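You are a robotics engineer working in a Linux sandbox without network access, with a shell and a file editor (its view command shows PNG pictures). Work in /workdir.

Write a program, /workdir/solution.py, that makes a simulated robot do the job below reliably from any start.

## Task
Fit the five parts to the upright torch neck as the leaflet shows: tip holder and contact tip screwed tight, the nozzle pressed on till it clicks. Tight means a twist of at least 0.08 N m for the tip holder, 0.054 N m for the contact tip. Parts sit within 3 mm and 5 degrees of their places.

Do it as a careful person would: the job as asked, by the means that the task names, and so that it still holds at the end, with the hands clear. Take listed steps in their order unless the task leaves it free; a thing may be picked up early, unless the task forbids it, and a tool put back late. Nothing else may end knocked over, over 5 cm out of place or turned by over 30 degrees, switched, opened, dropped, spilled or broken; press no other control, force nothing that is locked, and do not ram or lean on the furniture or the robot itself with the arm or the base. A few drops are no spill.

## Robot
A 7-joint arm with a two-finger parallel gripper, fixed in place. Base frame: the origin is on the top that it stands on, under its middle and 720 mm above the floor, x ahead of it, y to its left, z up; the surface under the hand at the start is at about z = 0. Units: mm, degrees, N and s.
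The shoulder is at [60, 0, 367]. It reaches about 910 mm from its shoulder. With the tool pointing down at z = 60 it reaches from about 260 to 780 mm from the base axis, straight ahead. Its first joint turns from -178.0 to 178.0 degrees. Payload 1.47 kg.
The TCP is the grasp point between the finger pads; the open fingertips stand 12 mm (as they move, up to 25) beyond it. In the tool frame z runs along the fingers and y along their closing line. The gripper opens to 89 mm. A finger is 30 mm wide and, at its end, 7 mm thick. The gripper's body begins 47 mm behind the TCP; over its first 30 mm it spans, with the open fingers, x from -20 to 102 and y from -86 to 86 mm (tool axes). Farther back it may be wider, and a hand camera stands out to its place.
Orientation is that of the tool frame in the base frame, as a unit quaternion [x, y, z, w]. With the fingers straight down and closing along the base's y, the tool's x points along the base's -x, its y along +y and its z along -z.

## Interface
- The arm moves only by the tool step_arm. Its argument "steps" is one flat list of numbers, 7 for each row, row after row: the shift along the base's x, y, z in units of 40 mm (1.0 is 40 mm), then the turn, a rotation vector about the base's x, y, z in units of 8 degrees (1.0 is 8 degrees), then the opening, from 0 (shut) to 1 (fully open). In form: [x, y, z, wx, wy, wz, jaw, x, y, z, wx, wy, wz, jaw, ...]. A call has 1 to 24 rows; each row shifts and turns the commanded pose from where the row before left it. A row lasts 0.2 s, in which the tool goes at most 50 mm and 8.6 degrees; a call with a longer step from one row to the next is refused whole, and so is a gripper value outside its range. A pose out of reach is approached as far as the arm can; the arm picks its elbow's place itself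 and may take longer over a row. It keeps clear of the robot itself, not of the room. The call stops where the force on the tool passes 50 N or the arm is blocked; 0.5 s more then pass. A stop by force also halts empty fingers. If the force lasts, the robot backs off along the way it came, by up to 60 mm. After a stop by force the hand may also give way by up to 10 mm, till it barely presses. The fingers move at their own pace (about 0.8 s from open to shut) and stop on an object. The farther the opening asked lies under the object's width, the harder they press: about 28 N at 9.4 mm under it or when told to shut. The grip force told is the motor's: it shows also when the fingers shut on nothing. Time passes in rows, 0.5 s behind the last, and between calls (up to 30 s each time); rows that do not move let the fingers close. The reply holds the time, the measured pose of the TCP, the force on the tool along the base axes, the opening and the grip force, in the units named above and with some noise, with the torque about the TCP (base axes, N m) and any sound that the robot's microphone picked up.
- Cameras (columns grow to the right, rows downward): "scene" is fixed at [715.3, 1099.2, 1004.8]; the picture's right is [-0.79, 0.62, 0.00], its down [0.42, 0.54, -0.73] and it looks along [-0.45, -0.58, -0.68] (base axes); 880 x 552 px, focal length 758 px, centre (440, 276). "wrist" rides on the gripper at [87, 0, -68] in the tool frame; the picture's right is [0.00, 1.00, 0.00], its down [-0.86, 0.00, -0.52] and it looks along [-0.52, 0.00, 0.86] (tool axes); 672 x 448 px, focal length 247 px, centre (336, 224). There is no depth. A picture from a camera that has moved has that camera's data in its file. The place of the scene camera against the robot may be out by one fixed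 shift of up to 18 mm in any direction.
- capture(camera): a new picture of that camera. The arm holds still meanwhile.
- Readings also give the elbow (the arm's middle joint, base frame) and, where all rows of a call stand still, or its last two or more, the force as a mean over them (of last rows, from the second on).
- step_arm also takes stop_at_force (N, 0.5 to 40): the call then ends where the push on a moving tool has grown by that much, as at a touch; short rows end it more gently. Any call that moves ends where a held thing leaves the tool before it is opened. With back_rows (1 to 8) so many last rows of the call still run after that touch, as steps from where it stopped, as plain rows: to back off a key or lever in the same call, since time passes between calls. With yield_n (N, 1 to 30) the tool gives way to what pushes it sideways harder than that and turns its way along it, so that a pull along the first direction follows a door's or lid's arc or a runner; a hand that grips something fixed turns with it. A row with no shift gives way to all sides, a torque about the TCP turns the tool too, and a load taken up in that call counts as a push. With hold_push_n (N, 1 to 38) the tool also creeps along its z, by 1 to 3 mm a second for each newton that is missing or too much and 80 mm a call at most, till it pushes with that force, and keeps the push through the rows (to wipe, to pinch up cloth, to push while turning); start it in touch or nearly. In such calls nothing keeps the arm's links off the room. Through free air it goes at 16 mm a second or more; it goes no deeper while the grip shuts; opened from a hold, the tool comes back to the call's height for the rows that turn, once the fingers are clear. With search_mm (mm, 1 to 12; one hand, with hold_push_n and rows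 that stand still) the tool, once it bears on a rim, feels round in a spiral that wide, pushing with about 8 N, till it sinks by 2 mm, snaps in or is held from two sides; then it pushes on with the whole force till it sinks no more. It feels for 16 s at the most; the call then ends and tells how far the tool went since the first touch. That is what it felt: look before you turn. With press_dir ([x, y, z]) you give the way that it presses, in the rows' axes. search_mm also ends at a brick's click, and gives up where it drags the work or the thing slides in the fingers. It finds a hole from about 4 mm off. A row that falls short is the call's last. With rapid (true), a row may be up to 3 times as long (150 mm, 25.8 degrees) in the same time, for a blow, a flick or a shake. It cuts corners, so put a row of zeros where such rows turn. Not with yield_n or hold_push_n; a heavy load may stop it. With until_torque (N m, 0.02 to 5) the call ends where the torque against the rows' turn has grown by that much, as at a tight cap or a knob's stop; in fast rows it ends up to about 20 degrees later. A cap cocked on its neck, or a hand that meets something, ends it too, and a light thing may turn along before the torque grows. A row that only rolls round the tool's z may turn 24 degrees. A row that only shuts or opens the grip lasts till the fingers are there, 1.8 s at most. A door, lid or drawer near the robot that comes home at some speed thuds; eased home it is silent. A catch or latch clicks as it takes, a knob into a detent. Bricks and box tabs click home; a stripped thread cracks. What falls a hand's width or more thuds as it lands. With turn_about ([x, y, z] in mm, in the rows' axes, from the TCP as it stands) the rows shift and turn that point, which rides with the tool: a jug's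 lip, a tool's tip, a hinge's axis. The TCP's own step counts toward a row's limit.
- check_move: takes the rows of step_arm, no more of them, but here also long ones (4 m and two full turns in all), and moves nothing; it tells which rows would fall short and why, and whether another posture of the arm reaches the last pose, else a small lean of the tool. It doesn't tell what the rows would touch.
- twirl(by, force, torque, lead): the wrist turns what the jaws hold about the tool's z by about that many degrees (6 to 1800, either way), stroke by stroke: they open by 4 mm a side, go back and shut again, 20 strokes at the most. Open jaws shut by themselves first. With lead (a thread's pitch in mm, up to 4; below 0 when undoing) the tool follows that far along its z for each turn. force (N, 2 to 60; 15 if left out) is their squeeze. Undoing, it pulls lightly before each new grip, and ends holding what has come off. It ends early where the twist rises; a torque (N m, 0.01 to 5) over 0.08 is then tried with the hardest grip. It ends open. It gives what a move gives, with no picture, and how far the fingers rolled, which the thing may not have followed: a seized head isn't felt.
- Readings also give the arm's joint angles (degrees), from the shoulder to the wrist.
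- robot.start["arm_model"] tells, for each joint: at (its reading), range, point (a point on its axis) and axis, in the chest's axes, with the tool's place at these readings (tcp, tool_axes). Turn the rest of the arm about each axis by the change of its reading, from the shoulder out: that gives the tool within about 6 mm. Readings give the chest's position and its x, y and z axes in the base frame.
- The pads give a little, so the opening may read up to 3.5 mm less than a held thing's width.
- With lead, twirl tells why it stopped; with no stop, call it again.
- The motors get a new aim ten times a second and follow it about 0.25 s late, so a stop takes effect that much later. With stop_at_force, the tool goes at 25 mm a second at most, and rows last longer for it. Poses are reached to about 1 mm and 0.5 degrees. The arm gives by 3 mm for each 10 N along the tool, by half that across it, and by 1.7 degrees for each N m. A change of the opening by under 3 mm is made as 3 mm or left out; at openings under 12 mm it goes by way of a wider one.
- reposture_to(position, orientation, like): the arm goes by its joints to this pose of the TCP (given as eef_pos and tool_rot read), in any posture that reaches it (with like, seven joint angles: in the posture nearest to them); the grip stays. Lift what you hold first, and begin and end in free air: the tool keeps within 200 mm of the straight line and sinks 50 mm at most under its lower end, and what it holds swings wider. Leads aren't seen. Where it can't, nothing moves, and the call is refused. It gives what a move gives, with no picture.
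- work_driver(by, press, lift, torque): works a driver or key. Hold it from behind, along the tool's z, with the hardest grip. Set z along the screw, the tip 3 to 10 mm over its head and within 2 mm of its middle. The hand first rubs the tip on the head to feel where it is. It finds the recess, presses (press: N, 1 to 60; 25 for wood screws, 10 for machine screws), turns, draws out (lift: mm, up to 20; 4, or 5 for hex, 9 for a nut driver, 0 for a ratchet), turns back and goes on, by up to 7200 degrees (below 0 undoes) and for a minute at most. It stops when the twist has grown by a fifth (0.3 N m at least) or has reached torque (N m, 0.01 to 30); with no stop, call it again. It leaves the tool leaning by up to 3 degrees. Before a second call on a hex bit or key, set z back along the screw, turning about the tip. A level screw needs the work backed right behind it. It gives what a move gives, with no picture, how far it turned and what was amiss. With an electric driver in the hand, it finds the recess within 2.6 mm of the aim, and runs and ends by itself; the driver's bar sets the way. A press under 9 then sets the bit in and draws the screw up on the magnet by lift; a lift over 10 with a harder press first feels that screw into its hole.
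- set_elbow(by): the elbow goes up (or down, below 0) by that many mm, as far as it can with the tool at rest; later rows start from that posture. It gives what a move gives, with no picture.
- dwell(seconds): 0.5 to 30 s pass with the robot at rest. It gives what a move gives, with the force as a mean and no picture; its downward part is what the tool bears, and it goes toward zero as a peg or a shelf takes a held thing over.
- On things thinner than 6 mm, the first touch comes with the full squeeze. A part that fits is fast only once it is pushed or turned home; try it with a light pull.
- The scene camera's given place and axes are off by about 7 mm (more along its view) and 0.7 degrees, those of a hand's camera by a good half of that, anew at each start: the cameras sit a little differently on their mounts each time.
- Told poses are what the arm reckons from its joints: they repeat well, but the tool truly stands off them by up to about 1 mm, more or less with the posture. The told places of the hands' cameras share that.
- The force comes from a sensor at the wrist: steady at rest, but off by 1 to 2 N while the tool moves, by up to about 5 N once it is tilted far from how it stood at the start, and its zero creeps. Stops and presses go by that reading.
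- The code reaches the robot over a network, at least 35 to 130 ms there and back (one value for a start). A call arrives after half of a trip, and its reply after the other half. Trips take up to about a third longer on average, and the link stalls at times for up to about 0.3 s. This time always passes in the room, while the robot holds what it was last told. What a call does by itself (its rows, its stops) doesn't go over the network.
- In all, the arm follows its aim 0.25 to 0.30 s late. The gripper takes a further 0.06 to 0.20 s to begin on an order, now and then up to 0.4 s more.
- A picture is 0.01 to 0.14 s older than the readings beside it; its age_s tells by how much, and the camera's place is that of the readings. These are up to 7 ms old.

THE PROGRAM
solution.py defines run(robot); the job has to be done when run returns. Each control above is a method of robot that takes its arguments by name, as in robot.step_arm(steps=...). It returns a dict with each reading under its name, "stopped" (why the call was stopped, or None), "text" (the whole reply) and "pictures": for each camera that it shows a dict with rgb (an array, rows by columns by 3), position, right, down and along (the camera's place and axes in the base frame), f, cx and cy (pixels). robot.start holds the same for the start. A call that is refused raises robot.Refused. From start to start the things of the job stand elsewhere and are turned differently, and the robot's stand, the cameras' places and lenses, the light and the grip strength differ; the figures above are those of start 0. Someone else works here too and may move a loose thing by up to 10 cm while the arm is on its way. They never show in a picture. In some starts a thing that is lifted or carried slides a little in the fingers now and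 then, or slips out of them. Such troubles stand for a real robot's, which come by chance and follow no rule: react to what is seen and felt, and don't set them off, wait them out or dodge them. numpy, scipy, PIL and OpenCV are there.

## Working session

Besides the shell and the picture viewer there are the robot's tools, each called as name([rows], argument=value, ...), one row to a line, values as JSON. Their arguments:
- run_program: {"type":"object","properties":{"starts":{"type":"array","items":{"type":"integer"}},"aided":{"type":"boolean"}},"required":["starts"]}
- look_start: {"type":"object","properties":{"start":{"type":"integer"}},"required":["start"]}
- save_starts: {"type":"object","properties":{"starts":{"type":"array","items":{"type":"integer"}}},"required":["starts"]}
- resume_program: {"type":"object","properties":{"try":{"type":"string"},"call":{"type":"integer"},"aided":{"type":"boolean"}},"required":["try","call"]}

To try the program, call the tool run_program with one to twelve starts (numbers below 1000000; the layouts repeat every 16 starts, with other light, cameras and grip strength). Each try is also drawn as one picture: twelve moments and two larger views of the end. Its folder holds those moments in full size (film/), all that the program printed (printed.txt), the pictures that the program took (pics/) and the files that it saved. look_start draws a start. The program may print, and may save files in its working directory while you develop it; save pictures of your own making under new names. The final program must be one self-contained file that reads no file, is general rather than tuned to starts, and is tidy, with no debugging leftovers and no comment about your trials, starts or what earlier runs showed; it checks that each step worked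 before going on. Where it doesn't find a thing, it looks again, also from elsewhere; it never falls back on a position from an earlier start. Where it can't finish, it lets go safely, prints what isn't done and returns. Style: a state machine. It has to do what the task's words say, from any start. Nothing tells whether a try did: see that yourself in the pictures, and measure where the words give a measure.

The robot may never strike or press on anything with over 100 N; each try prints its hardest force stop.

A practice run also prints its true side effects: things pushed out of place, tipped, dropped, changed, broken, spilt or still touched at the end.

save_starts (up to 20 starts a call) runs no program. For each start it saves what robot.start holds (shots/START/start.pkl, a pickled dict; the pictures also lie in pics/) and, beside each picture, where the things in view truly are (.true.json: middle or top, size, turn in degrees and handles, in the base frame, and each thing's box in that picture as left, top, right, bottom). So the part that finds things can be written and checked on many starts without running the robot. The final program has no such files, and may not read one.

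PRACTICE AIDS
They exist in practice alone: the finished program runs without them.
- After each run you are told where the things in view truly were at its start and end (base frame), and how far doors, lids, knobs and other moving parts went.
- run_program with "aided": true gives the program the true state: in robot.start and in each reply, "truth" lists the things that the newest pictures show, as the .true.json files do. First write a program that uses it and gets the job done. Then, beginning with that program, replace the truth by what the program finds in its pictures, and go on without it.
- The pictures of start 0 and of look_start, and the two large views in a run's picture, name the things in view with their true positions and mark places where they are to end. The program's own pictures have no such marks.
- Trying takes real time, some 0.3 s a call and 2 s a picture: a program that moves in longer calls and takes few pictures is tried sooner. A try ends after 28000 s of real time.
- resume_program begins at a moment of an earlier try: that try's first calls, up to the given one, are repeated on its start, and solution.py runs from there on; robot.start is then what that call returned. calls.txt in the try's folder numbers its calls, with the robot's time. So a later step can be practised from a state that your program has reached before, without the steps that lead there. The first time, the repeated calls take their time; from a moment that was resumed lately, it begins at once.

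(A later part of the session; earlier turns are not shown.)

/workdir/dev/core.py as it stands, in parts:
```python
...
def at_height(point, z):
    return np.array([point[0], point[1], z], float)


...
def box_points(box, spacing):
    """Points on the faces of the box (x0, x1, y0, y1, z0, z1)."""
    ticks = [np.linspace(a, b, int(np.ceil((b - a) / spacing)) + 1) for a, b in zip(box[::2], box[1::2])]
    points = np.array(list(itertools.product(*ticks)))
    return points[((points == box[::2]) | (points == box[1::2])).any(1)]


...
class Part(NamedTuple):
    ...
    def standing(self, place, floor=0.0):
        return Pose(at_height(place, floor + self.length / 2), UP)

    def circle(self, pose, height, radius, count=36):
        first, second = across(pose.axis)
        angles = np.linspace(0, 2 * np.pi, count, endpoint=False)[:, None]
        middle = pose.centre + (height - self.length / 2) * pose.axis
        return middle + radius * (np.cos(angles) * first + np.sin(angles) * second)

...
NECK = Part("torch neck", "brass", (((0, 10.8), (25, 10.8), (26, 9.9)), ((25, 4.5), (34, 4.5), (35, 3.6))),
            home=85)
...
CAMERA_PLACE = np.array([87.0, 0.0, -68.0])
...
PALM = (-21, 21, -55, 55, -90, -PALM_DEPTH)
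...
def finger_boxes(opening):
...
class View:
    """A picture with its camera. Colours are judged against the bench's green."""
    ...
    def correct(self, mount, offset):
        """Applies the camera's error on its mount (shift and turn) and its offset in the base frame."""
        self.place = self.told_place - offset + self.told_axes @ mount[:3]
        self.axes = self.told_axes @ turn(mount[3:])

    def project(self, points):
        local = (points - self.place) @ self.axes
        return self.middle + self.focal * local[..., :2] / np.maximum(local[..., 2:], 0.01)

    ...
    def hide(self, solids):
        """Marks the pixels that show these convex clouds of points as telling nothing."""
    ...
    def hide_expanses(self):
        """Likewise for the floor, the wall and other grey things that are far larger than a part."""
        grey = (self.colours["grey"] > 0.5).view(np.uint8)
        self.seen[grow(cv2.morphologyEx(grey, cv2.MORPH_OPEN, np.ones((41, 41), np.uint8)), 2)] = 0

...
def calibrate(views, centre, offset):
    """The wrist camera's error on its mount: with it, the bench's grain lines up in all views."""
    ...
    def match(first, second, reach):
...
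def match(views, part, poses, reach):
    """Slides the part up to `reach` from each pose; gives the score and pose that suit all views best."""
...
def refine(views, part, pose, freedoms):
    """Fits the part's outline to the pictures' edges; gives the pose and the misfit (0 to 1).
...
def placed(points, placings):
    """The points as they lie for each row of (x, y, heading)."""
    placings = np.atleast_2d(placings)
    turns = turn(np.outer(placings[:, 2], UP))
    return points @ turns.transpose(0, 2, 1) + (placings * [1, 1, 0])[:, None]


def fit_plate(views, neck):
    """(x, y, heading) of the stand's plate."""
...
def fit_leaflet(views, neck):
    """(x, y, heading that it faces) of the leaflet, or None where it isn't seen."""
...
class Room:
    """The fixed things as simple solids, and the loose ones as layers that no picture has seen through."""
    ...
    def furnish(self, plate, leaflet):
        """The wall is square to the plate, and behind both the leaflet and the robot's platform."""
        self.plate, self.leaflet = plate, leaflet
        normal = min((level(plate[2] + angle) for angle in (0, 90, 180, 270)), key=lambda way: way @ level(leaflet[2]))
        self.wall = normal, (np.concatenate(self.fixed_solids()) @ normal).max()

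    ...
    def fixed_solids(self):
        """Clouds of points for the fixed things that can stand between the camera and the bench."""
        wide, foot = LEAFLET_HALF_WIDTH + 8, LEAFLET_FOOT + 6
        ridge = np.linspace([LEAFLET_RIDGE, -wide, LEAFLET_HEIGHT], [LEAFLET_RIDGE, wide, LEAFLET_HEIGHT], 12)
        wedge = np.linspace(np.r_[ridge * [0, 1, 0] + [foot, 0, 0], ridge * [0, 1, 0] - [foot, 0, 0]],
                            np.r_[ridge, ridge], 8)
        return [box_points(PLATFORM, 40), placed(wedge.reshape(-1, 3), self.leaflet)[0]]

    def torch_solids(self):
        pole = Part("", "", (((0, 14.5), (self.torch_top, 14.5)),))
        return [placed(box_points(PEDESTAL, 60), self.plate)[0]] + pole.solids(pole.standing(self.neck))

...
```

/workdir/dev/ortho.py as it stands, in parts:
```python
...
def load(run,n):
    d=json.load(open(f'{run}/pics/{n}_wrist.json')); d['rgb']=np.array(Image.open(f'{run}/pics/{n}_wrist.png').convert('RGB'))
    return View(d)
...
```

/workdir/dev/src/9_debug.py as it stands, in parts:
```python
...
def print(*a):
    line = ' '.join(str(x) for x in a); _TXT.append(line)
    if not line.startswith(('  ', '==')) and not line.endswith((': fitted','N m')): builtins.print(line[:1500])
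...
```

View /workdir/runs/057_start20051/film.png

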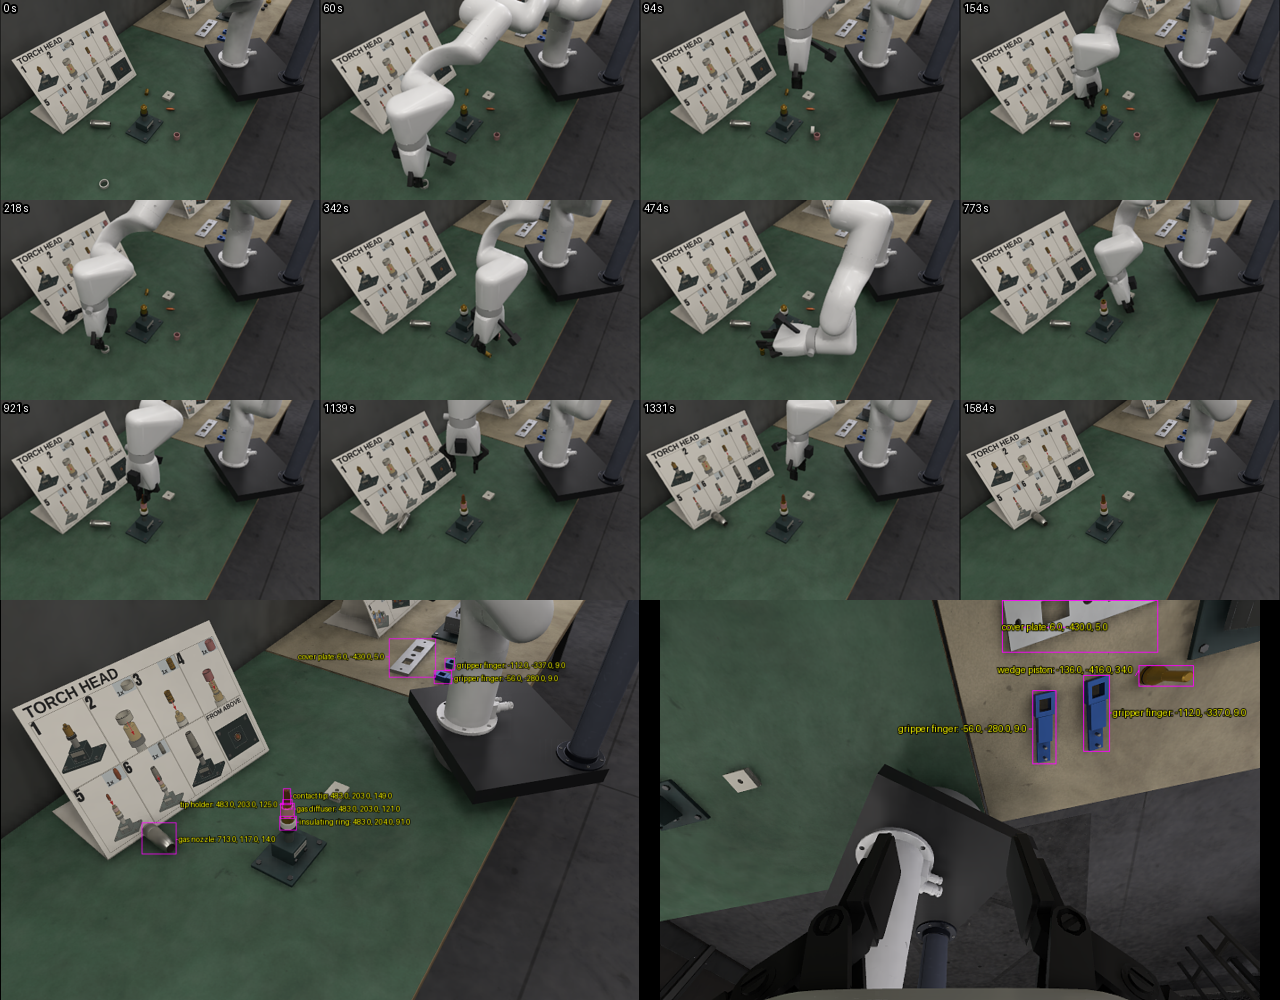

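```bash
cd /workdir; ls runs/057_start20051; ls runs/057_start20051/pics | grep png | sort -n | tr '\n' ' '; cat dev/src/2_vision.py
```

```text
calls.txt
film
film.png
pics
printed.txt
solution.py
000_scene.png 000_wrist.png 001_scene.png 007_wrist.png 010_wrist.png 014_wrist.png 017_wrist.png 021_wrist.png 024_wrist.png 028_wrist.png 031_wrist.png 035_wrist.png 038_wrist.png 042_wrist.png 045_wrist.png 049_wrist.png 052_wrist.png 057_wrist.png 075_wrist.png 078_wrist.png 082_wrist.png 085_wrist.png 090_wrist.png 096_wrist.png 101_wrist.png 127_wrist.png 130_wrist.png 135_wrist.png 159_wrist.png 163_wrist.png 167_wrist.png 180_wrist.png 191_wrist.png 194_wrist.png 197_wrist.png 201_wrist.png 204_wrist.png 207_wrist.png 210_wrist.png 215_wrist.png 232_wrist.png 236_wrist.png 239_wrist.png 242_wrist.png 245_wrist.png 248_wrist.png 253_wrist.png 270_wrist.png 273_wrist.png 278_wrist.png 293_wrist.png 296_wrist.png 299_wrist.png 302_wrist.png 305_wrist.png 309_wrist.png 313_wrist.png 339_wrist.png 342_wrist.png 346_wrist.png 358_wrist.png 387_wrist.png 390_wrist.png 394_wrist.png 397_wrist.png 400_wrist.png 403_wrist.png 407_wrist.png 419_wrist.png 429_wrist.png 432_wrist.png 435_wrist.png 438_wrist.png 442_wrist.png 446_wrist.png 451_wrist.png 457_wrist.png 472_wrist.png 475_wrist.png 478_wrist.png 481_wrist.png 485_wrist.png 490_wrist.png 496_wrist.png 522_wrist.png 525_wrist.png 529_wrist.png 540_wrist.png 570_wrist.png 574_wrist.png 577_wrist.png 580_wrist.png 584_wrist.png 587_wrist.png 591_wrist.png 607_wrist.png 610_wrist.png 613_wrist.png 616_wrist.png 620_wrist.png 624_wrist.png 629_wrist.png 632_wrist.png 635_wrist.png 638_wrist.png 642_wrist.png 648_wrist.png 651_wrist.png 655_wrist.png 661_wrist.png 673_wrist.png 676_wrist.png 679_wrist.png 683_wrist.png 686_wrist.png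 690_wrist.png 693_wrist.png 696_wrist.png 699_wrist.png 702_wrist.png 706_wrist.png 711_wrist.png 724_wrist.png 727_wrist.png 730_wrist.png 733_wrist.png 737_wrist.png 741_wrist.png 746_wrist.png 749_wrist.png 752_wrist.png 755_wrist.png 759_wrist.png 762_wrist.png 778_wrist.png 781_wrist.png 784_wrist.png 787_wrist.png 790_wrist.png 793_wrist.png 796_wrist.png 799_wrist.png 803_wrist.png 806_wrist.png 811_wrist.png 815_wrist.png 818_wrist.png 830_wrist.png 833_wrist.png 836_wrist.png 839_wrist.png 842_wrist.png 845_wrist.png 848_wrist.png 851_wrist.png 854_wrist.png 857_wrist.png 860_wrist.png 865_wrist.png 869_wrist.png 884_wrist.png 887_wrist.png 890_wrist.png 893_wrist.png 896_wrist.png 899_wrist.png 902_wrist.png 905_wrist.png 910_wrist.png 914_wrist.png 917_wrist.png 920_wrist.png 924_wrist.png 929_wrist.png 933_wrist.png 936_wrist.png 939_wrist.png 942_wrist.png 945_wrist.png 948_wrist.png 951_wrist.png 954_wrist.png 957_wrist.png 962_wrist.png 966_wrist.png 970_wrist.png 974_wrist.png # ---------------------------------------------------------------- pictures

def blur(image, sigma):
    return cv2.GaussianBlur(image, (0, 0), sigma)


def ramp(values, zero, one):
    return np.clip((values - zero) / (one - zero), 0, 1)


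def sample(image, pixels):
    """The image at these (column, row) places; 0 outside it."""
    flat = np.clip(pixels, -1e4, 1e4).astype(np.float32).reshape(-1, 2)
    grid = np.resize(flat, (len(flat) // 512 + 1, 512, 2))
    values = cv2.remap(image, grid, None, cv2.INTER_LINEAR).reshape((-1,) + image.shape[2:])
    return values[:len(flat)].reshape(pixels.shape[:-1] + image.shape[2:])


def fill_hull(image, pixels, value=1):
    hull = cv2.convexHull(np.round(np.clip(pixels, -2e4, 2e4) * 16).astype(np.int32))
    cv2.fillConvexPoly(image, hull, value, shift=4)


def grow(mask, reach):
    kernel = cv2.getStructuringElement(cv2.MORPH_ELLIPSE, (2 * reach + 1,) * 2)
    return cv2.dilate(mask.astype(np.uint8), kernel) > 0


class View:
    """A picture with its camera. Colours are judged against the bench's green."""

    def __init__(self, picture):
        self.rgb = picture["rgb"].astype(np.float32)
        self.focal = picture["f"]
        self.middle = np.array([picture["cx"], picture["cy"]]) - 0.5
        self.told_place = np.array(picture["position"], float)
        self.told_axes = Rotation.from_matrix(np.c_[picture["right"], picture["down"], picture["along"]]).as_matrix()
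        self.place, self.axes = self.told_place, self.told_axes
        self.seen = np.ones(self.rgb.shape[:2], np.float32)

        log = np.log(blur(self.rgb, 0.7) + 4)
        red, blue = log[..., 0] - log[..., 1], log[..., 2] - log[..., 1]
        green = (red < -0.12) & (blue < -0.08) & (self.rgb[..., 1] > 40)
        if green.mean() < 0.02:
            green[:], self.seen[:] = True, 0
        red, blue = red - np.median(red[green]), blue - np.median(blue[green])
        light = log[..., 1] - np.median(log[..., 1][green])
        copper = ramp(red + 0.45 * blue, 0.26, 0.34)
        grey = ramp(red, 0.42, 0.36) * ramp(blue, -0.09, -0.03) * ramp(blue - red, 0.05, 0.0)
        self.colours = {
            "bench": ramp(abs(blur(red, 1)), 0.11, 0.07) * ramp(abs(blur(blue, 1)), 0.10, 0.06),
            "plate": ramp(blue - red, -0.02, 0.03) * ramp(blue, 0.07, 0.12) * ramp(light, 0.4, 0.2),
            "white": grey * ramp(red, 0.09, 0.15) * ramp(light, -0.4, -0.1),
            "grey": np.maximum(grey * ramp(red, 0.05, 0.11), ramp(light, -1.1, -1.4)),
            "pink": ramp(red, 0.31, 0.39) * ramp(blue, 0.0, 0.06),
            "brass": ramp(blue, -0.14, -0.26) * ramp(red, 0.05, 0.15) * (1 - copper),
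            "copper": ramp(red, 0.25, 0.4) * ramp(blue, 0.05, -0.01) * copper,
        }

    def correct(self, mount, offset):
        """Applies the camera's error on its mount (shift and turn) and its offset in the base frame."""
        self.place = self.told_place - offset + self.told_axes @ mount[:3]
        self.axes = self.told_axes @ turn(mount[3:])

    def project(self, points):
        local = (points - self.place) @ self.axes
        return self.middle + self.focal * local[..., :2] / np.maximum(local[..., 2:], 0.01)

    def lift(self, pixels, z=0.0):
        flat = (np.asarray(pixels, float) - self.middle) / self.focal
        rays = np.concatenate([flat, np.ones(flat.shape[:-1] + (1,))], -1) @ self.axes.T
        return self.place + rays * (z - self.place[2]) / rays[..., 2:]

    def scale(self, point):
        """Pixels per mm at this point."""
        return self.focal / max((point - self.place) @ self.axes[:, 2], 1)

    def hide(self, solids):
        """Marks the pixels that show these convex clouds of points as telling nothing."""
        mask = np.zeros(self.seen.shape, np.uint8)
        for points in solids:
            ahead = points[(points - self.place) @ self.axes[:, 2] > 5]
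            if len(ahead):
                fill_hull(mask, self.project(ahead))
        self.seen[grow(mask, 2)] = 0

    def hide_expanses(self):
        """Likewise for the floor, the wall and other grey things that are far larger than a part."""
        grey = (self.colours["grey"] > 0.5).view(np.uint8)
        self.seen[grow(cv2.morphologyEx(grey, cv2.MORPH_OPEN, np.ones((41, 41), np.uint8)), 2)] = 0

    def shows(self, colour, points):
        """How much each point is seen in this colour, and how much it is seen at all."""
        pixels = self.project(points)
        seen = sample(self.seen, pixels)
        return sample(self.colours[colour], pixels) * seen, seen

    def share(self, colour, points):
        hits, seen = self.shows(colour, points)
        return hits.sum() / max(seen.sum(), 0.3 * seen.size)


def calibrate(views, centre, offset):
    """The wrist camera's error on its mount: with it, the bench's grain lines up in all views."""
    ticks = np.arange(-280.0, 280.0)
    grid = np.stack(np.meshgrid(ticks + centre[0], ticks + centre[1], [0.0]), -1)[:, :, 0]
    mount, half = np.zeros(6), 24

    def grain(view):
        pixels = view.project(grid)
        bench = ~grow(view.colours["bench"] * view.seen < 0.3, 2)
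        valid = (~grow(sample(bench.astype(np.float32), pixels) < 0.99, 3)).astype(np.float32)
        shade = sample(np.log(view.rgb.mean(2) + 4), pixels) * valid
        fine, coarse = (blur(shade, sigma) / (blur(valid, sigma) + 1e-6) for sigma in (1.2, 5))
        return np.clip((fine - coarse) * valid, -0.05, 0.05), valid

    def vertex(before, top, after):
        return 0.5 * (before - after) / (before + after - 2 * top - 1e-9)

    def match(first, second, reach):
        overlap = cv2.blur(first[1] * second[1], (2 * half + 1,) * 2)
        wide = half + reach
        for y, x in itertools.product(range(wide, len(ticks) - wide, 32), repeat=2):
            if overlap[y, x] > 0.85:
                fit = cv2.matchTemplate(second[0][y - wide:y + wide + 1, x - wide:x + wide + 1],
                                        first[0][y - half:y + half + 1, x - half:x + half + 1], cv2.TM_CCOEFF_NORMED)
                _, top, _, (i, j) = cv2.minMaxLoc(fit)
                if top > 0.35 and 0 < min(i, j) and max(i, j) < 2 * reach:
                    shift = [i - reach + vertex(*fit[j, i - 1:i + 2]), j - reach + vertex(*fit[j - 1:j + 2, i]), 0]
                    yield grid[y, x], grid[y, x] + shift

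    def gaps(trial, pairs):
        for view in views:
            view.correct(trial, offset)
        misses = [(a.lift(in_a) - b.lift(in_b))[:, :2].ravel() for a, in_a, b, in_b in pairs]
        return np.concatenate(misses + [trial / [30, 30, 30, 3, 3, 3]])

    for reach in (40, 5, 3):
        gaps(mount, [])
        grains, pairs = [grain(view) for view in views], []
        for i, j in itertools.combinations(range(len(views)), 2):
            twins = np.array(list(match(grains[i], grains[j], reach)))
            if len(twins):
                pairs.append((views[i], views[i].project(twins[:, 0]), views[j], views[j].project(twins[:, 1])))
        for loss, scale in (("soft_l1", 1.0), ("cauchy", 0.5)):
            mount = least_squares(gaps, mount, loss=loss, f_scale=scale, args=(pairs,)).x
    misses = abs(gaps(mount, pairs))
    if sum(len(pixels) >= 3 for _, pixels, _, _ in pairs) < 1.5 * len(views) or np.median(misses) > 1.3:
        raise Setback("the wrist camera's pictures do not line up")
    return mount


# ---------------------------------------------------------------- finding round things

def templates(view, part, pose):
    """Masks, centred on the part's middle, of where its colour is to be seen and of a band around it."""
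    anchor = view.project(pose.centre)
    solids = [view.project(points) - anchor for points in part.solids(pose, 20)]
    band = 2 + max(3, round(3.5 * view.scale(pose.centre)))
    half = np.ceil(abs(np.concatenate(solids)).max(0)).astype(int) + band + 1
    inside, lower, upper = np.zeros((3, 2 * half[1] + 1, 2 * half[0] + 1), np.uint8)
    for pixels in solids:
        fill_hull(inside, pixels * (1 - 0.4 / np.linalg.norm(pixels, axis=1, keepdims=True)) + half)
    around = grow(inside, band) & ~grow(inside, 2)
    if part.mirrors and not pose.lying:
        top = part.length * pose.upright
        fill_hull(upper, view.project(part.circle(pose, top, part.bore + 1.5, 20)) - anchor + half)
        return upper > 0, around
    if part.bore:
        for mask, height in ((lower, 0), (upper, part.length)):
            fill_hull(mask, view.project(part.circle(pose, height, part.bore, 20)) - anchor + half)
    return inside > lower * upper, around


def likeness(view, part, pose, places):
    """How much the picture looks like the part, moved to each of the places, and how much of it would be seen."""
    if not 0.1 < view.scale(pose.centre) < 6 or abs(view.project(pose.centre) / view.middle - 1).max() > 1:
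        return np.zeros((2, len(places)))
    solid, around = templates(view, part, pose)
    half, pixels = np.array(solid.shape[::-1]) // 2, view.project(places)
    corner = np.floor(pixels.min(0))
    shift = np.c_[np.eye(2), half - corner]
    size = (np.ceil(pixels.max(0)) - corner + 2 * half + 2).astype(int).tolist()
    seen = cv2.warpAffine(view.seen, shift, size)
    colour = cv2.warpAffine(view.colours[part.colour], shift, size) * seen
    within, beside, visible = (sample(cv2.matchTemplate(image, mask / np.float32(max(mask.sum(), 1)), cv2.TM_CCORR),
                                      pixels - corner)
                               for image, mask in ((colour, solid), (colour, around), (seen, solid | around)))
    within, beside = np.clip([within, beside] / np.maximum(visible, 0.01), 0, 1)
    return np.array([np.sqrt(within) * (1 - beside), ramp(visible, 0.4, 0.9)])


def match(views, part, poses, reach):
    """Slides the part up to `reach` from each pose; gives the score and pose that suit all views best."""
    ticks = np.linspace(-reach, reach, 2 * min(round(reach / 0.7), 20) + 1)
    shifts = np.stack(np.meshgrid(ticks, ticks, [0.0]), -1).reshape(-1, 3)
    best = (0.0, poses[0])
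    for pose in poses:
        fits, weights = np.stack([likeness(view, part, pose, pose.centre + shifts) for view in views], 1)
        scores = ((fits * weights).sum(0) / np.maximum(weights.sum(0), min(len(views), 2) * 0.8)) ** 2
        if scores.max() > best[0]:
            best = (float(scores.max()), Pose(pose.centre + shifts[scores.argmax()], pose.axis))
    return best


def match_raised(views, part, pose):
    """Likewise for a part that rests on another thing, and so is nearer to the last camera than it seemed."""
    sight = unit(views[-1].place - pose.centre)
    axes = [unit(pose.axis + lean * sight) for lean in ((-0.6, -0.3, 0, 0.3, 0.6) if pose.lying else (0,))]
    poses = [Pose(pose.centre + up / sight[2] * sight, axis) for up in range(6, 22, 3) for axis in axes]
    return match(views, part, poses, 4)


def contour(view, part, pose):
    """Points of the part that lie on its outline in the picture, with the outward directions there."""
    solids = part.solids(pose)
    shapes = [view.project(points).astype(np.float32) for points in solids]
    hulls = [cv2.convexHull(shape, returnPoints=False)[:, 0] for shape in shapes]
    points, normals = [], []
    for k, hull in enumerate(hulls):
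        loop = np.r_[hull, hull[0]]
        steps = np.diff(shapes[k][loop], axis=0)
        path = np.r_[0, np.cumsum(np.linalg.norm(steps, axis=1))]
        stops = np.arange(0.5, path[-1], max(1.5, path[-1] / 120))
        found = np.stack([np.interp(stops, path, column) for column in solids[k][loop].T], 1)
        outward = unit(steps[np.searchsorted(path, stops) - 1][:, ::-1] * [1, -1])
        keep = np.ones(len(found), bool)
        for other in set(range(len(hulls))) - {k}:
            keep &= [cv2.pointPolygonTest(shapes[other][hulls[other]], tuple(pixel), True) < -1
                     for pixel in view.project(found).tolist()]
        points.append(found[keep])
        normals.append(outward[keep])
    return np.concatenate(points), np.concatenate(normals)


def edge_offsets(view, pixels, normals):
    """How far outward of each pixel the colour changes, whatever the shading; NaN where it doesn't."""
    steps = np.arange(-4, 4.01, 0.25)
    lines = pixels[:, None] + steps[:, None] * normals[:, None]
    sideways = (normals[:, ::-1] * [1, -1])[:, None]
    colours = sum(sample(view.rgb, lines + k * sideways) for k in (-1, 0, 1)) / 3
    colours = np.concatenate([colours, np.full(lines.shape[:2] + (1,), 8.0)], 2)
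    inner, outer = unit(colours[:, :5].mean(1)), colours[:, -5:].mean(1)
    change = outer - inner * (outer * inner).sum(1, keepdims=True)
    contrast = (change ** 2).sum(1)
    mix = np.clip((colours * change[:, None]).sum(2) / (contrast[:, None] + 1e-6), -0.3, 1.3)[:, 4:-4]
    k = np.minimum(np.cumsum(mix - 0.5, 1).argmin(1), mix.shape[1] - 2)
    before, after = mix[np.arange(len(k)), k], mix[np.arange(len(k)), k + 1]
    offsets = steps[4 + k] + 0.25 * np.clip((0.5 - before) / np.maximum(after - before, 1e-6), 0, 1)
    return np.where((contrast > 6) & (abs(offsets) < 2.8), offsets, np.nan)


def refine(views, part, pose, freedoms):
    """Fits the part's outline to the pictures' edges; gives the pose and the misfit (0 to 1).

    Each freedom is a shift and a turn (six numbers), about as large as the pose may be out that way.
    """
    freedoms = np.array(freedoms, float)
    moved = np.zeros(len(freedoms))
    for tolerance in (1.0, 0.7, 0.5, 0.35, 0.3, 0.3):
        rates, misses = [], []
        for view in views:
            points, normals = contour(view, part, pose)
            pixels, scale = view.project(points), view.scale(pose.centre)
            seen = sample(view.seen, pixels + 3 * normals) > 0.99
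            motion = freedoms[:, None, :3] + np.cross(np.radians(freedoms[:, None, 3:]), points - pose.centre)
            rate = ((view.project(points + 0.01 * motion) - pixels) * normals).sum(2).T * 100
            rates.append(rate[seen] / scale)
            misses.append(edge_offsets(view, pixels, normals)[seen] / scale)
        rates, misses = np.concatenate(rates), np.nan_to_num(np.concatenate(misses), nan=1e3)
        weights = 1 / (1 + (misses / tolerance) ** 2) ** 2
        step = np.linalg.solve(rates.T * weights @ rates + np.eye(len(moved)), rates.T @ (weights * misses) - moved)
        moved += step
        pose = Pose(pose.centre + step @ freedoms[:, :3], turn(step @ freedoms[:, 3:]) @ pose.axis)
    return pose, (float(np.minimum(abs(misses), 1).mean()) if len(misses) > 7 else 1.0)


def band_contrast(view, pose):
    """Above 0 where the lying tip holder's dark band is at the pose's lower end."""
    def yellow(heights):
        shades = []
        for height in heights:
            points = HOLDER.circle(pose, height, HOLDER.radius)
            outward = unit(points - points.mean(0))
            facing = (unit(view.place - points) * outward).sum(1)
            colour = np.log(sample(view.rgb, view.project(points[facing > 0.6 * facing.max()])) + 4)
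            shades.append(np.mean(colour[:, 0] - colour[:, 2]) if len(colour) else 0.0)
        return min(shades)

    heights = np.arange(2, 4.1, 0.5)
    return yellow(HOLDER.length - heights) - yellow(heights)


def mouth_radius(view, pose):
    """Radius of the dark hole in the top of the standing tip holder; the lower end has the wider one."""
    radii, upright = np.arange(2, 7.6, 0.5), Pose(pose.centre, UP)
    rings = np.array([HOLDER.circle(upright, HOLDER.length, radius) for radius in radii])
    light = np.maximum.accumulate(sample(view.rgb, view.project(rings))[..., :2].mean((1, 2)))
    return np.interp((light[0] + light[-1]) / 2, light, radii)


def measure_slide(view, part, pose, slides):
    """The pose of a held, upright part that may have slid by about one of these heights; None if none fits."""
    freedoms = [[0, 0, 3, 0, 0, 0], [*(0.3 * view.axes[:, 0]), 0, 0, 0]]
    fits = [refine([view], part, Pose(pose.centre + slide * UP, pose.axis), freedoms) for slide in slides]
    fitted, misfit = min(fits, key=lambda fit: fit[1])
    return Pose(at_height(pose.centre, fitted.centre[2]), pose.axis) if misfit < 0.6 else None


def spot_neck(view):
    """The likeliest place of the neck in a picture (brass over a dark plate on green), with a score."""
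    brass = grow(view.colours["brass"] * view.seen > 0.5, 1)
    _, _, stats, middles = cv2.connectedComponentsWithStats(brass.view(np.uint8))
    ways = np.array([level(heading) for heading in range(0, 360, 10)])
    best = (0.0, None)
    for pixel in middles[1:][stats[1:, 4] > 25]:
        place = at_height(view.lift(pixel, 104), 0)
        if 200 < np.linalg.norm((place - SHOULDER)[:2]) < 850 and (place - view.place) @ view.axes[:, 2] > 0:
            plate = view.share("plate", np.r_[place + 30 * ways, place + 42 * ways] + PLATE_TOP * UP)
            score = plate * view.share("bench", np.r_[place + 85 * ways, place + 100 * ways])
            best = max(best, (score, place), key=lambda entry: entry[0])
    return best


def climb(score, start, steps):
    """Pattern search for the best of a few parameters, with steps that halve."""
    best, steps = np.array(start, float), np.array(steps, float)
    moves = np.array(list(itertools.product((0, -1, 1), repeat=len(best))))
    for _ in range(4):
        for _ in range(6):
            choice = int(np.argmax(score(best + moves * steps)))
            best = best + moves[choice] * steps
            if choice == 0:
                break
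        steps /= 2
    return best


def placed(points, placings):
    """The points as they lie for each row of (x, y, heading)."""
    placings = np.atleast_2d(placings)
    turns = turn(np.outer(placings[:, 2], UP))
    return points @ turns.transpose(0, 2, 1) + (placings * [1, 1, 0])[:, None]


def fit_plate(views, neck):
    """(x, y, heading) of the stand's plate."""
    def outline(margin):
        x, y = PLATE[1] + margin, PLATE[3] + margin
        points = box_points((-x, x, -y, y, PLATE_TOP, PLATE_TOP), 4)
        return points[(abs(points[:, 0]) == x) | (abs(points[:, 1]) == y)]

    inside, outside = np.r_[outline(-4), outline(-1)], np.r_[outline(4), outline(1)]

    def score(placings):
        return sum(view.shows("bench", placed(outside, placings))[0].mean(1)
                   - view.shows("bench", placed(inside, placings))[0].mean(1) for view in views)

    trials = np.array([[neck[0], neck[1], heading] for heading in range(0, 180, 3)])
    return climb(score, trials[score(trials).argmax()], (2, 2, 2))


def fit_leaflet(views, neck):
    """(x, y, heading that it faces) of the leaflet, or None where it isn't seen."""
    sideways, upward = np.meshgrid(np.arange(-246, 247, 12.0), np.arange(-0.13, 1.0, 0.04))
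    sideways, upward = sideways.ravel(), upward.ravel()
    face = np.c_[LEAFLET_FOOT + upward * (LEAFLET_RIDGE - LEAFLET_FOOT), sideways,
                 np.maximum(upward, 0) * LEAFLET_HEIGHT]
    face[:, 0] -= np.minimum(upward, 0) * 150
    on_sheet = (abs(sideways) < LEAFLET_HALF_WIDTH) & (upward > 0)
    rim = (abs(sideways) > LEAFLET_HALF_WIDTH - 40) | (upward < 0.13)
    face, on_sheet = face[rim], on_sheet[rim]

    def score(placings):
        points = placed(face, placings)
        return sum((view.shows("white", points)[0] - view.shows("bench", points)[0]) @ np.where(on_sheet, 1, -1)
                   for view in views) / len(face)

    trials = np.array([[*(neck + far * level(way))[:2], way + 180 + skew] for way in range(0, 360, 8)
                       for far in range(240, 520, 35) for skew in range(-45, 46, 15)])
    scores = np.concatenate([score(batch) for batch in np.array_split(trials, 10)])
    fits = np.array([climb(score, trial, (20, 20, 6)) for trial in trials[np.argsort(-scores)[:4]]])
    scores = score(fits)
    return fits[scores.argmax()] if scores.max() > 0.35 else None
```

```bash
cd /workdir; cat runs/057_start20051/pics/746_wrist.json; echo; awk '$1>=590' runs/057_start20051/calls.txt | awk '{printf "%s:%s:%s ", $1,$2,substr($4,1,4)}' | fold -w 220 | head -30; cat dev/calchk.py | head -40
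```

```text
{"position": [495.1, 67.8, 318.0], "right": [-0.9955, -0.094, -0.0026], "down": [-0.0815, 0.8495, 0.5213], "along": [-0.0467, 0.5192, -0.8534], "f": 247.1, "cx": 336.0, "cy": 224.0, "age_s": 0.026}
590:1076.6:repo 591:1080.5:repo 592:1081.7:repo 593:1082.7:step 594:1082.8:capt 595:1085.8:repo 596:1086.8:step 597:1086.9:capt 598:1093.4:repo 599:1094.4:repo 600:1095.4:step 601:1095.5:capt 602:1100.6:repo 603:1104.3:r
epo 604:1105.3:repo 605:1106.4:step 606:1108.0:step 607:1108.0:capt 608:1109.1:step 609:1113.3:step 610:1116.3:step 611:1117.9:step 612:1119.1:step 613:1120.7:step 614:1122.3:step 615:1124.2:step 616:1126.9:repo 617:1127
.9:repo 618:1128.9:step 619:1128.9:capt 620:1131.5:repo 621:1132.5:step 622:1132.6:capt 623:1135.0:repo 624:1136.0:step 625:1136.1:capt 626:1138.7:repo 627:1139.7:step 628:1139.7:capt 629:1143.2:repo 630:1144.2:step 631:
1144.2:capt 632:1145.5:repo 633:1147.5:repo 634:1148.5:step 635:1148.5:capt 636:1151.0:repo 637:1152.1:step 638:1152.1:capt 639:1154.6:repo 640:1155.6:step 641:1155.6:capt 642:1158.3:repo 643:1159.3:step 644:1159.3:capt 
645:1163.8:repo 646:1164.8:step 647:1164.9:capt 648:1168.4:repo 649:1169.2:repo 650:1170.3:step 651:1170.3:capt 652:1175.4:repo 653:1178.5:repo 654:1179.5:step 655:1181.1:step 656:1181.2:capt 657:1182.5:step 658:1186.7:s
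tep 659:1189.7:step 660:1191.3:step 661:1192.5:step 662:1194.2:step 663:1195.8:step 664:1197.4:step 665:1199.3:repo 666:1201.0:repo 667:1202.0:step 668:1202.1:capt 669:1205.5:repo 670:1206.5:step 671:1206.5:capt 672:1209
.0:repo 673:1210.0:step 674:1210.0:capt 675:1212.7:repo 676:1213.7:step 677:1213.7:capt 678:1218.1:repo 679:1219.1:repo 680:1220.1:step 681:1220.1:capt 682:1223.7:repo 683:1224.7:repo 684:1225.7:step 685:1225.8:capt 686:
1227.6:repo 687:1229.2:repo 688:1230.1:repo 689:1231.1:step 690:1231.1:capt 691:1233.7:repo 692:1234.7:step 693:1234.7:capt 694:1237.2:repo 695:1238.2:step 696:1238.2:capt 697:1240.9:repo 698:1241.9:step 699:1242.0:capt 
700:1248.1:repo 701:1249.3:repo 702:1250.3:step 703:1250.3:capt 704:1254.4:repo 705:1255.4:step 706:1255.5:capt 707:1258.1:repo 708:1261.7:repo 709:1262.7:step 710:1264.3:step 711:1265.7:step 712:1271.1:step 713:1276.5:s
tep 714:1279.3:step 715:1280.7:step 716:1282.2:step 717:1283.2:step 718:1284.8:step 719:1287.6:repo 720:1288.6:step 721:1288.7:capt 722:1291.2:repo 723:1292.2:step 724:1292.3:capt 725:1294.7:repo 726:1295.7:step 727:1295
.8:capt 728:1298.5:repo 729:1299.5:step 730:1299.5:capt 731:1300.8:repo 732:1301.8:step 733:1301.9:capt 734:1304.5:repo 735:1305.5:step 736:1305.5:capt 737:1308.1:repo 738:1309.2:step 739:1309.2:capt 740:1311.8:repo 741:
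1312.8:step 742:1312.9:capt 743:1319.7:repo 744:1322.3:repo 745:1323.3:step 746:1323.3:capt 747:1327.7:repo 748:1328.7:step 749:1328.8:capt 750:1330.9:repo 751:1331.9:repo 752:1332.9:step 753:1332.9:capt 754:1336.4:repo 
755:1337.3:repo 756:1338.3:step 757:1338.4:capt 758:1344.4:repo 759:1345.4:step 760:1345.4:capt 761:1348.4:repo 762:1349.7:repo 763:1351.5:repo 764:1358.4:repo 765:1360.0:repo 766:1361.0:step 767:1361.1:capt 768:1363.7:r
epo 769:1364.7:step 770:1364.7:capt 771:1367.2:repo 772:1368.2:step 773:1368.2:capt 774:1370.8:repo 775:1371.8:step 776:1371.9:capt 777:1373.3:repo 778:1374.3:step 779:1374.4:capt 780:1377.0:repo 781:1378.0:step 782:1378
.0:capt 783:1380.6:repo 784:1381.6:step 785:1381.7:capt 786:1384.3:repo 787:1385.3:step 788:1385.4:capt 789:1391.5:repo 790:1392.6:step 791:1392.6:capt 792:1397.1:repo 793:1398.1:step 794:1398.1:capt 795:1399.6:repo 796:
1400.6:step 797:1400.6:capt 798:1404.0:repo 799:1408.2:repo 800:1409.2:step 801:1409.2:capt 802:1413.4:repo 803:1414.5:repo 804:1415.5:step 805:1415.6:capt 806:1418.1:repo 807:1421.7:repo 808:1422.7:step 809:1424.3:step 
810:1425.9:step 811:1431.3:step 812:1436.7:step 813:1439.5:step 814:1440.9:step 815:1442.3:step 816:1443.3:step 817:1445.0:step 818:1447.8:repo 819:1448.8:step 820:1448.9:capt 821:1451.4:repo 822:1452.4:step 823:1452.6:c
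apt 824:1455.0:repo 825:1456.0:step 826:1456.1:capt 827:1458.7:repo 828:1459.8:step 829:1459.9:capt 830:1462.0:repo 831:1463.0:step 832:1463.1:capt 833:1465.8:repo 834:1466.8:step 835:1466.8:capt 836:1469.5:repo 837:1470
.5:step 838:1470.6:capt 839:1473.2:repo 840:1474.2:step 841:1474.3:capt 842:1479.9:repo 843:1482.3:repo 844:1483.4:step 845:1483.4:capt 846:1485.4:repo 847:1489.5:repo 848:1490.5:step 849:1490.5:capt 850:1495.4:repo 851:
1496.4:step 852:1496.4:capt 853:1498.5:repo 854:1499.6:step 855:1499.6:capt 856:1504.5:repo 857:1506.3:repo 858:1507.3:step 859:1507.4:capt 860:1508.9:repo 861:1512.5:repo 862:1513.7:repo 863:1514.7:step 864:1514.7:capt 
865:1516.6:repo 866:1517.9:repo 867:1518.9:step 868:1519.0:capt 869:1521.6:repo 870:1522.6:step 871:1522.7:capt 872:1525.2:repo 873:1526.2:step 874:1526.2:capt 875:1528.7:repo 876:1529.7:step 877:1529.8:capt 878:1531.3:r
epo 879:1532.3:step 880:1532.4:capt 881:1535.0:repo 882:1536.0:step 883:1536.0:capt 884:1538.7:repo 885:1539.7:step 886:1539.7:capt 887:1542.3:repo 888:1543.3:step 889:1543.4:capt 890:1551.4:repo 891:1552.4:step 892:1552
.4:capt 893:1557.9:repo 894:1559.7:repo 895:1560.7:step 896:1560.8:capt 897:1562.9:repo 898:1563.9:repo 899:1564.9:step 900:1564.9:capt 901:1568.4:repo 902:1569.3:repo 903:1570.3:step 904:1570.4:capt 905:1577.1:repo 906:
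1579.2:repo 907:1580.2:step 908:1580.2:capt 909:1583.7:step """Replays the calibration on logged runs."""
import sys,re,time
from lg import *
import core
from multiprocessing import Pool
def attempts(name):
    r=Run(name)
    return r,[s[2] for s in r.states() if s[0]=='measure_room' and len(s[2])==8]
def prep(r,ks):
    views=[];offs=[]
    for k in ks:
        v=View(r.picture(k));p,R,rep=r.state(k)
        v.hide([p+box_points(b,100)@R.T for b in finger_boxes(rep['grip_width'])+[PALM]]);views.append(v)
        offs.append(v.told_place-p-R@CAMERA_PLACE)
    return views,np.mean(offs[4:],0)*[1,1,0]
src=open('/workdir/dev/src/2_vision.py').read()
def variant(*subs):
    s=src[src.index('def calibrate'):src.index('# ---------------------------------------------------------------- finding round')]
    s=re.sub(r'    if sum\(len.*\n.*\n    return mount','    return mount,len(misses),np.median(misses)',s)
    for a,b in subs:
        assert a in s,a
        s=s.replace(a,b)
    g=dict(core.__dict__);exec(s,g);return g['calibrate']
SUBS=eval(sys.argv[2]) if len(sys.argv)>2 else []
def one(job):
    name,i=job;r,A=attempts(name);views,off=prep(r,A[i])
    t=time.process_time();m,n,med=variant(*SUBS)(views,r.neck,off);t=time.process_time()-t
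    _,neck=match(views[4:],NECK,[NECK.standing(r.neck,NECK.home)],10)
    neck,mis=refine(views[4:],NECK,neck,[[3,0,0,0,0,0],[0,3,0,0,0,0],[0,0,1,0,0,0]])
    g=views[0].rgb.mean(2);b=views[0].colours['bench']>0.9;noise=np.median(abs(g-blur(g,1.0))[b])/np.median(g[b])*100
    return f'{name} {i} noise {noise:.2f} n {n} med {med:.2f} dm {np.round(m-r.mount,2).tolist()} neck {np.round(neck.centre-r.neck-[0,0,102.5],2).tolist()} mis {mis:.2f} {t:.1f}s'
if __name__=='__main__':
    jobs=[]
    for d in sorted(glob.glob('/workdir/runs/'+sys.argv[1])):
        n=os.path.basename(d)
        try: jobs+=[(n,i) for i in range(len(attempts(n)[1]))]
        except Exception as e: print(n,e)
    cv2.setNumThreads(1)
    with Pool(os.cpu_count()) as p:
        for l in p.imap(one,jobs):print(l)
```

```bash
cd /workdir/dev; cat > fr.py <<'EOF'
"""Replay of a clean-build try from its pictures alone."""
import sys,glob,os,json,pickle
from core import *
np.set_printoptions(precision=1,suppress=True,linewidth=200)
TOOLCAM=np.array([[0,1,0],[-0.856,0,-0.517],[-0.517,0,0.856]]).T
class Pics:
    def __init__(s,name):
        s.dir=f'/workdir/runs/{name}/pics';s.ids=sorted(int(os.path.basename(f).split('_')[0]) for f in glob.glob(s.dir+'/*wrist.png'))[1:]
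        f=f'/tmp/{name}.cal'
        if os.path.exists(f): s.mount,s.offset,s.neck,s.plate,s.leaflet=pickle.load(open(f,'rb'));return
        s.mount,s.offset=np.zeros(6),np.zeros(3);V=[s.view(k) for k in s.ids[:8]]
        neck=np.median([p for sc,p in map(spot_neck,V[:4]) if sc>.4],0)
        low=np.array([v.told_place for v in V[4:]]);s.offset=(low.mean(0)-neck)*[1,1,0]*0
        s.mount=calibrate(V,neck,s.offset)
        _,n=match(V[4:],NECK,[NECK.standing(neck,NECK.home)],10);n,_=refine(V[4:],NECK,n,[[3,0,0,0,0,0],[0,3,0,0,0,0],[0,0,1,0,0,0]])
        s.neck=at_height(n.centre,0);s.plate=fit_plate(V,s.neck);s.leaflet=fit_leaflet(V[:4],s.neck)
        pickle.dump((s.mount,s.offset,s.neck,s.plate,s.leaflet),open(f,'wb'))
    def hand(s,v):
        R=Rotation.from_matrix(v.told_axes@TOOLCAM.T).as_matrix();return v.told_place-R@CAMERA_PLACE,R
    def view(s,k,width=60):
        p=json.load(open(f'{s.dir}/{k:03d}_wrist.json'));p['rgb']=cv2.imread(f'{s.dir}/{k:03d}_wrist.png')[...,::-1].copy()
        v=View(p);v.correct(s.mount,s.offset);P,R=s.hand(v)
        v.hide([P+box_points(b,100)@R.T for b in finger_boxes(width)+[PALM]]);return v
    def room(s,top=166):
        r=Room();r.neck=s.neck;r.furnish(s.plate,s.leaflet);r.torch_top=top;return r
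def mont(vs,out='v.png',cols=2,crop=None,marks=()):
    ims=[]
    for v in vs:
        im=v.rgb[...,::-1].copy();im[v.seen<.5]=im[v.seen<.5]*[1,1,1]*.6+[0,0,60];im=np.clip(im*1.3,0,255).astype(np.uint8)
        for m in marks:
            for q in v.project(m): cv2.circle(im,tuple(np.round(q).astype(int).tolist()),0,(0,255,255))
        if crop is not None:
            c=v.project(crop);im=cv2.resize(cv2.getRectSubPix(im,(200,150),tuple(c.tolist())),None,fx=2.2,fy=2.2,interpolation=cv2.INTER_CUBIC)
        ims.append(im)
    while len(ims)%cols: ims.append(ims[0]*0)
    cv2.imwrite(out,np.vstack([np.hstack(ims[i:i+cols]) for i in range(0,len(ims),cols)]))
EOF
cat > f1.py <<'EOF'
from fr import *
P=Pics('057_start20051');print(P.mount,P.neck,P.plate,P.leaflet)
ids=[k for k in P.ids if k>=607]
for k in ids: v=P.view(k);print(k,P.hand(v)[0].round().astype(int).tolist(),end='; ')
EOF
python f1.py
```

```text
[ 2.9 -1.7  0.2 -0.1  0.3  0. ] [482.4 204.    0. ] [482.4 204.5  45. ] [678.9 -35.3 490.5]
607 [435, 221, 250]; 610 [499, 250, 250]; 613 [529, 188, 250]; 616 [465, 157, 250]; 620 [407, 67, 80]; 624 [402, 131, 80]; 629 [487, 155, 250]; 632 [531, 209, 250]; 635 [477, 253, 250]; 638 [433, 199, 250]; 642 [253, 131, 117]; 648 [669, 142, 117]; 651 [670, 160, 80]; 655 [703, 182, 80]; 661 [714, 163, 84]; 673 [435, 221, 250]; 676 [499, 251, 250]; 679 [530, 188, 250]; 683 [466, 157, 250]; 686 [323, -191, 117]; 690 [487, 155, 250]; 693 [532, 209, 250]; 696 [477, 253, 250]; 699 [433, 199, 250]; 702 [699, 146, 80]; 706 [648, 125, 80]; 711 [697, 143, 77]; 724 [436, 221, 250]; 727 [499, 250, 250]; 730 [529, 188, 250]; 733 [466, 157, 250]; 737 [407, 67, 80]; 741 [401, 130, 80]; 746 [487, 155, 250]; 749 [532, 209, 250]; 752 [477, 253, 250]; 755 [433, 199, 250]; 759 [397, 92, 80]; 762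 [402, 132, 80]; 778 [447, 239, 249]; 781 [517, 239, 250]; 784 [518, 169, 250]; 787 [447, 169, 250]; 790 [408, 358, 300]; 793 [408, 357, 300]; 796 [408, 357, 300]; 799 [409, 358, 300]; 803 [224, -175, 117]; 806 [404, 86, 80]; 811 [391, 29, 80]; 815 [397, 128, 80]; 818 [235, 130, 117]; 830 [466, 157, 250]; 833 [529, 188, 250]; 836 [498, 251, 250]; 839 [435, 221, 250]; 842 [556, 50, 300]; 845 [555, 51, 300]; 848 [555, 51, 300]; 851 [556, 51, 300]; 854 [101, 154, 240]; 857 [173, -201, 117]; 860 [184, -197, 117]; 865 [395, 85, 80]; 869 [399, 132, 80]; 884 [487, 155, 250]; 887 [531, 209, 250]; 890 [477, 253, 250]; 893 [433, 199, 250]; 896 [636, 277, 300]; 899 [635, 277, 300]; 902 [635, 278, 300]; 905 [635, 278, 300]; 910 [370, -309, 117]; 914 [99, 150, 240]; 917 [282, -14, 116]; 920 [239, 155, 116]; 924 [397, 87, 80]; 929 [400, 132, 80]; 933 [448, 169, 250]; 936 [518, 169, 250]; 939 [517, 239, 249]; 942 [447, 238, 250]; 945 [330, 130, 299]; 948 [329, 130, 299]; 951 [329, 130, 300]; 954 [330, 131, 300]; 957 [167, -231, 117]; 962 [396, 84, 80]; 966 [391, 28, 80]; 970 [401, 132, 80]; 974 [62, -209, 80]; 
```

```bash
cd /workdir/dev; cat > f2.py <<'EOF'
from fr import *
P=Pics('057_start20051');room=P.room()
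V=[]
for k in (651,655,661,702,706,711,724,727,730,733,746,749):
    v=P.view(k);v.hide(room.fixed_solids()+room.torch_solids())
    if k>720:v.hide_expanses()
    V.append(v)
mont(V,cols=3,crop=np.array([708,125,14.]))
EOF
python f2.py
```

```text
(no output)
```

View /workdir/dev/v.png

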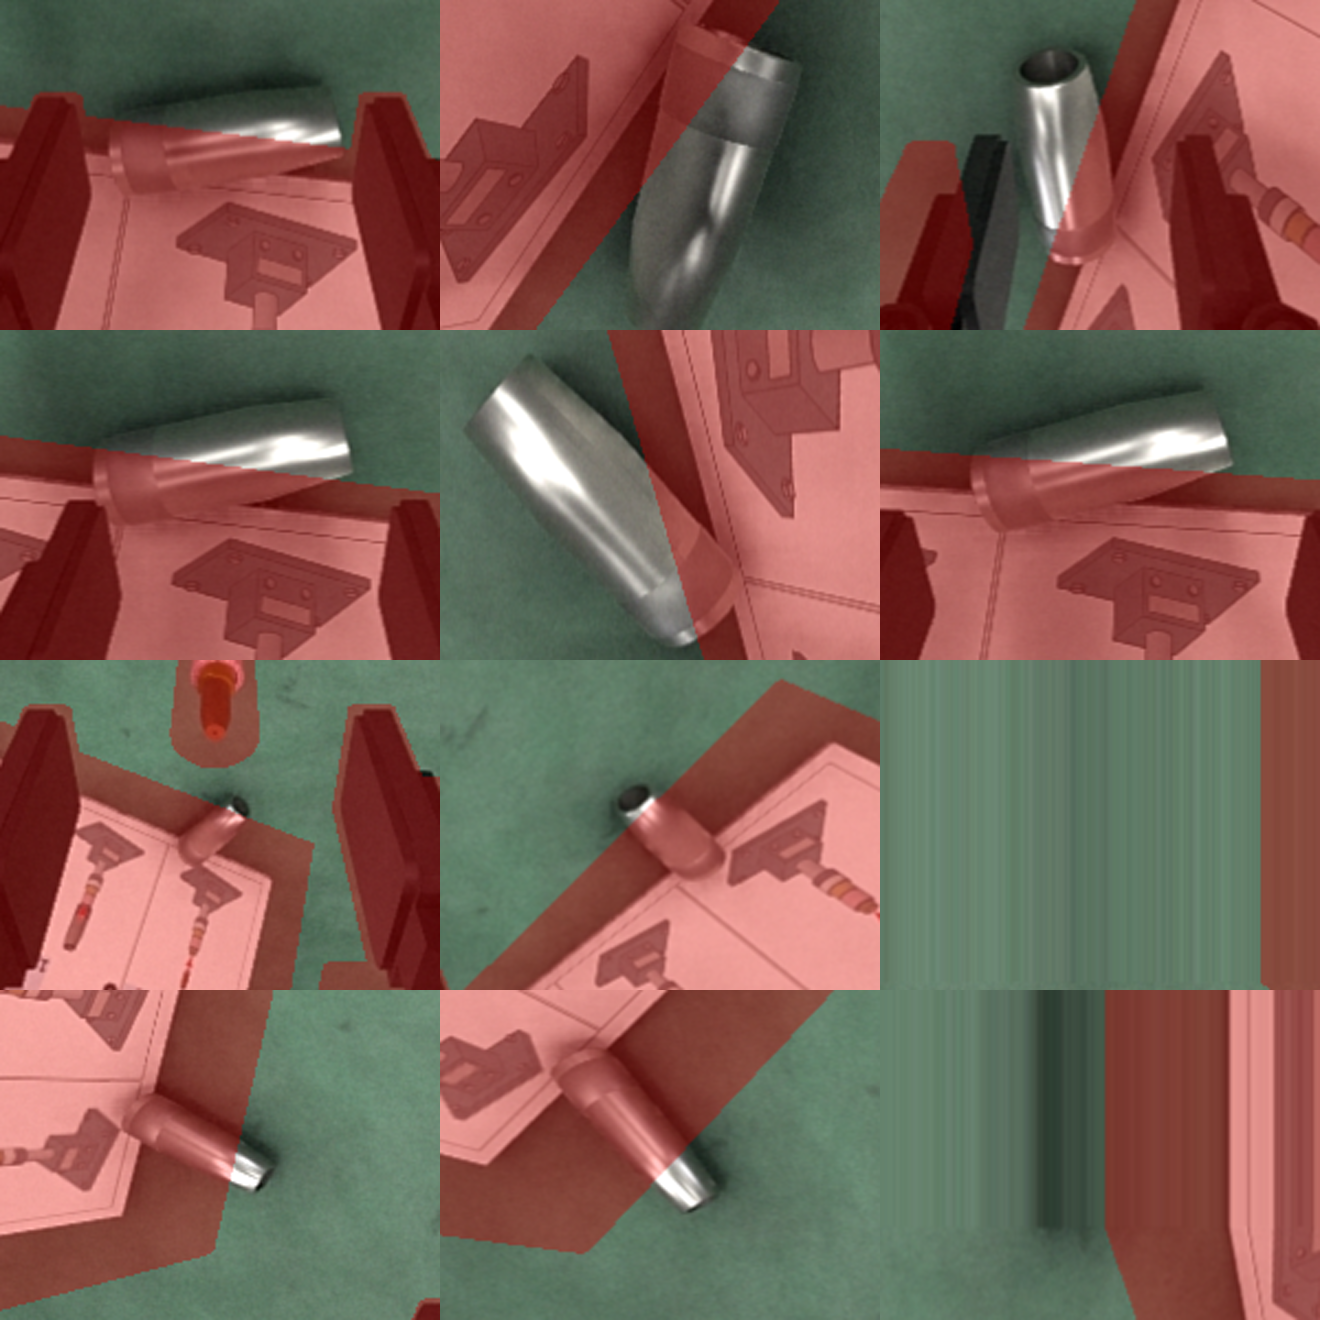

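```bash
cd /workdir/dev; cat > f3.py <<'EOF'
from fr import *
P=Pics('057_start20051');room=P.room()
for ks in ((35,38,42,45),(607,610,613,616),(673,676,679,683),(690,693,696,699),(724,727,730,733),(746,749,752,755),(933,936,939,942)):
    V=[P.view(k) for k in ks];L=fit_leaflet(V,P.neck);print(ks,L)
V=[P.view(k) for k in (673,676,724,727)]
foot=placed(np.r_[np.linspace([96,-210,0],[96,210,0],60),np.linspace([96,-210,0],[-47,-210,265],40),np.linspace([96,210,0],[-47,210,265],40)],P.leaflet)[0]
mont(V,marks=[foot])
EOF
python f3.py
```

```text
(35, 38, 42, 45) [675.8 -38.  491.5]
(607, 610, 613, 616) [667.4 -38.8 494.2]
(673, 676, 679, 683) [668.3 -40.5 493.8]
(690, 693, 696, 699) [667.4 -36.3 495. ]
(724, 727, 730, 733) [683.3 -63.  486.2]
(746, 749, 752, 755) [684.9 -61.3 486. ]
(933, 936, 939, 942) [690.8 -54.8 486. ]
```

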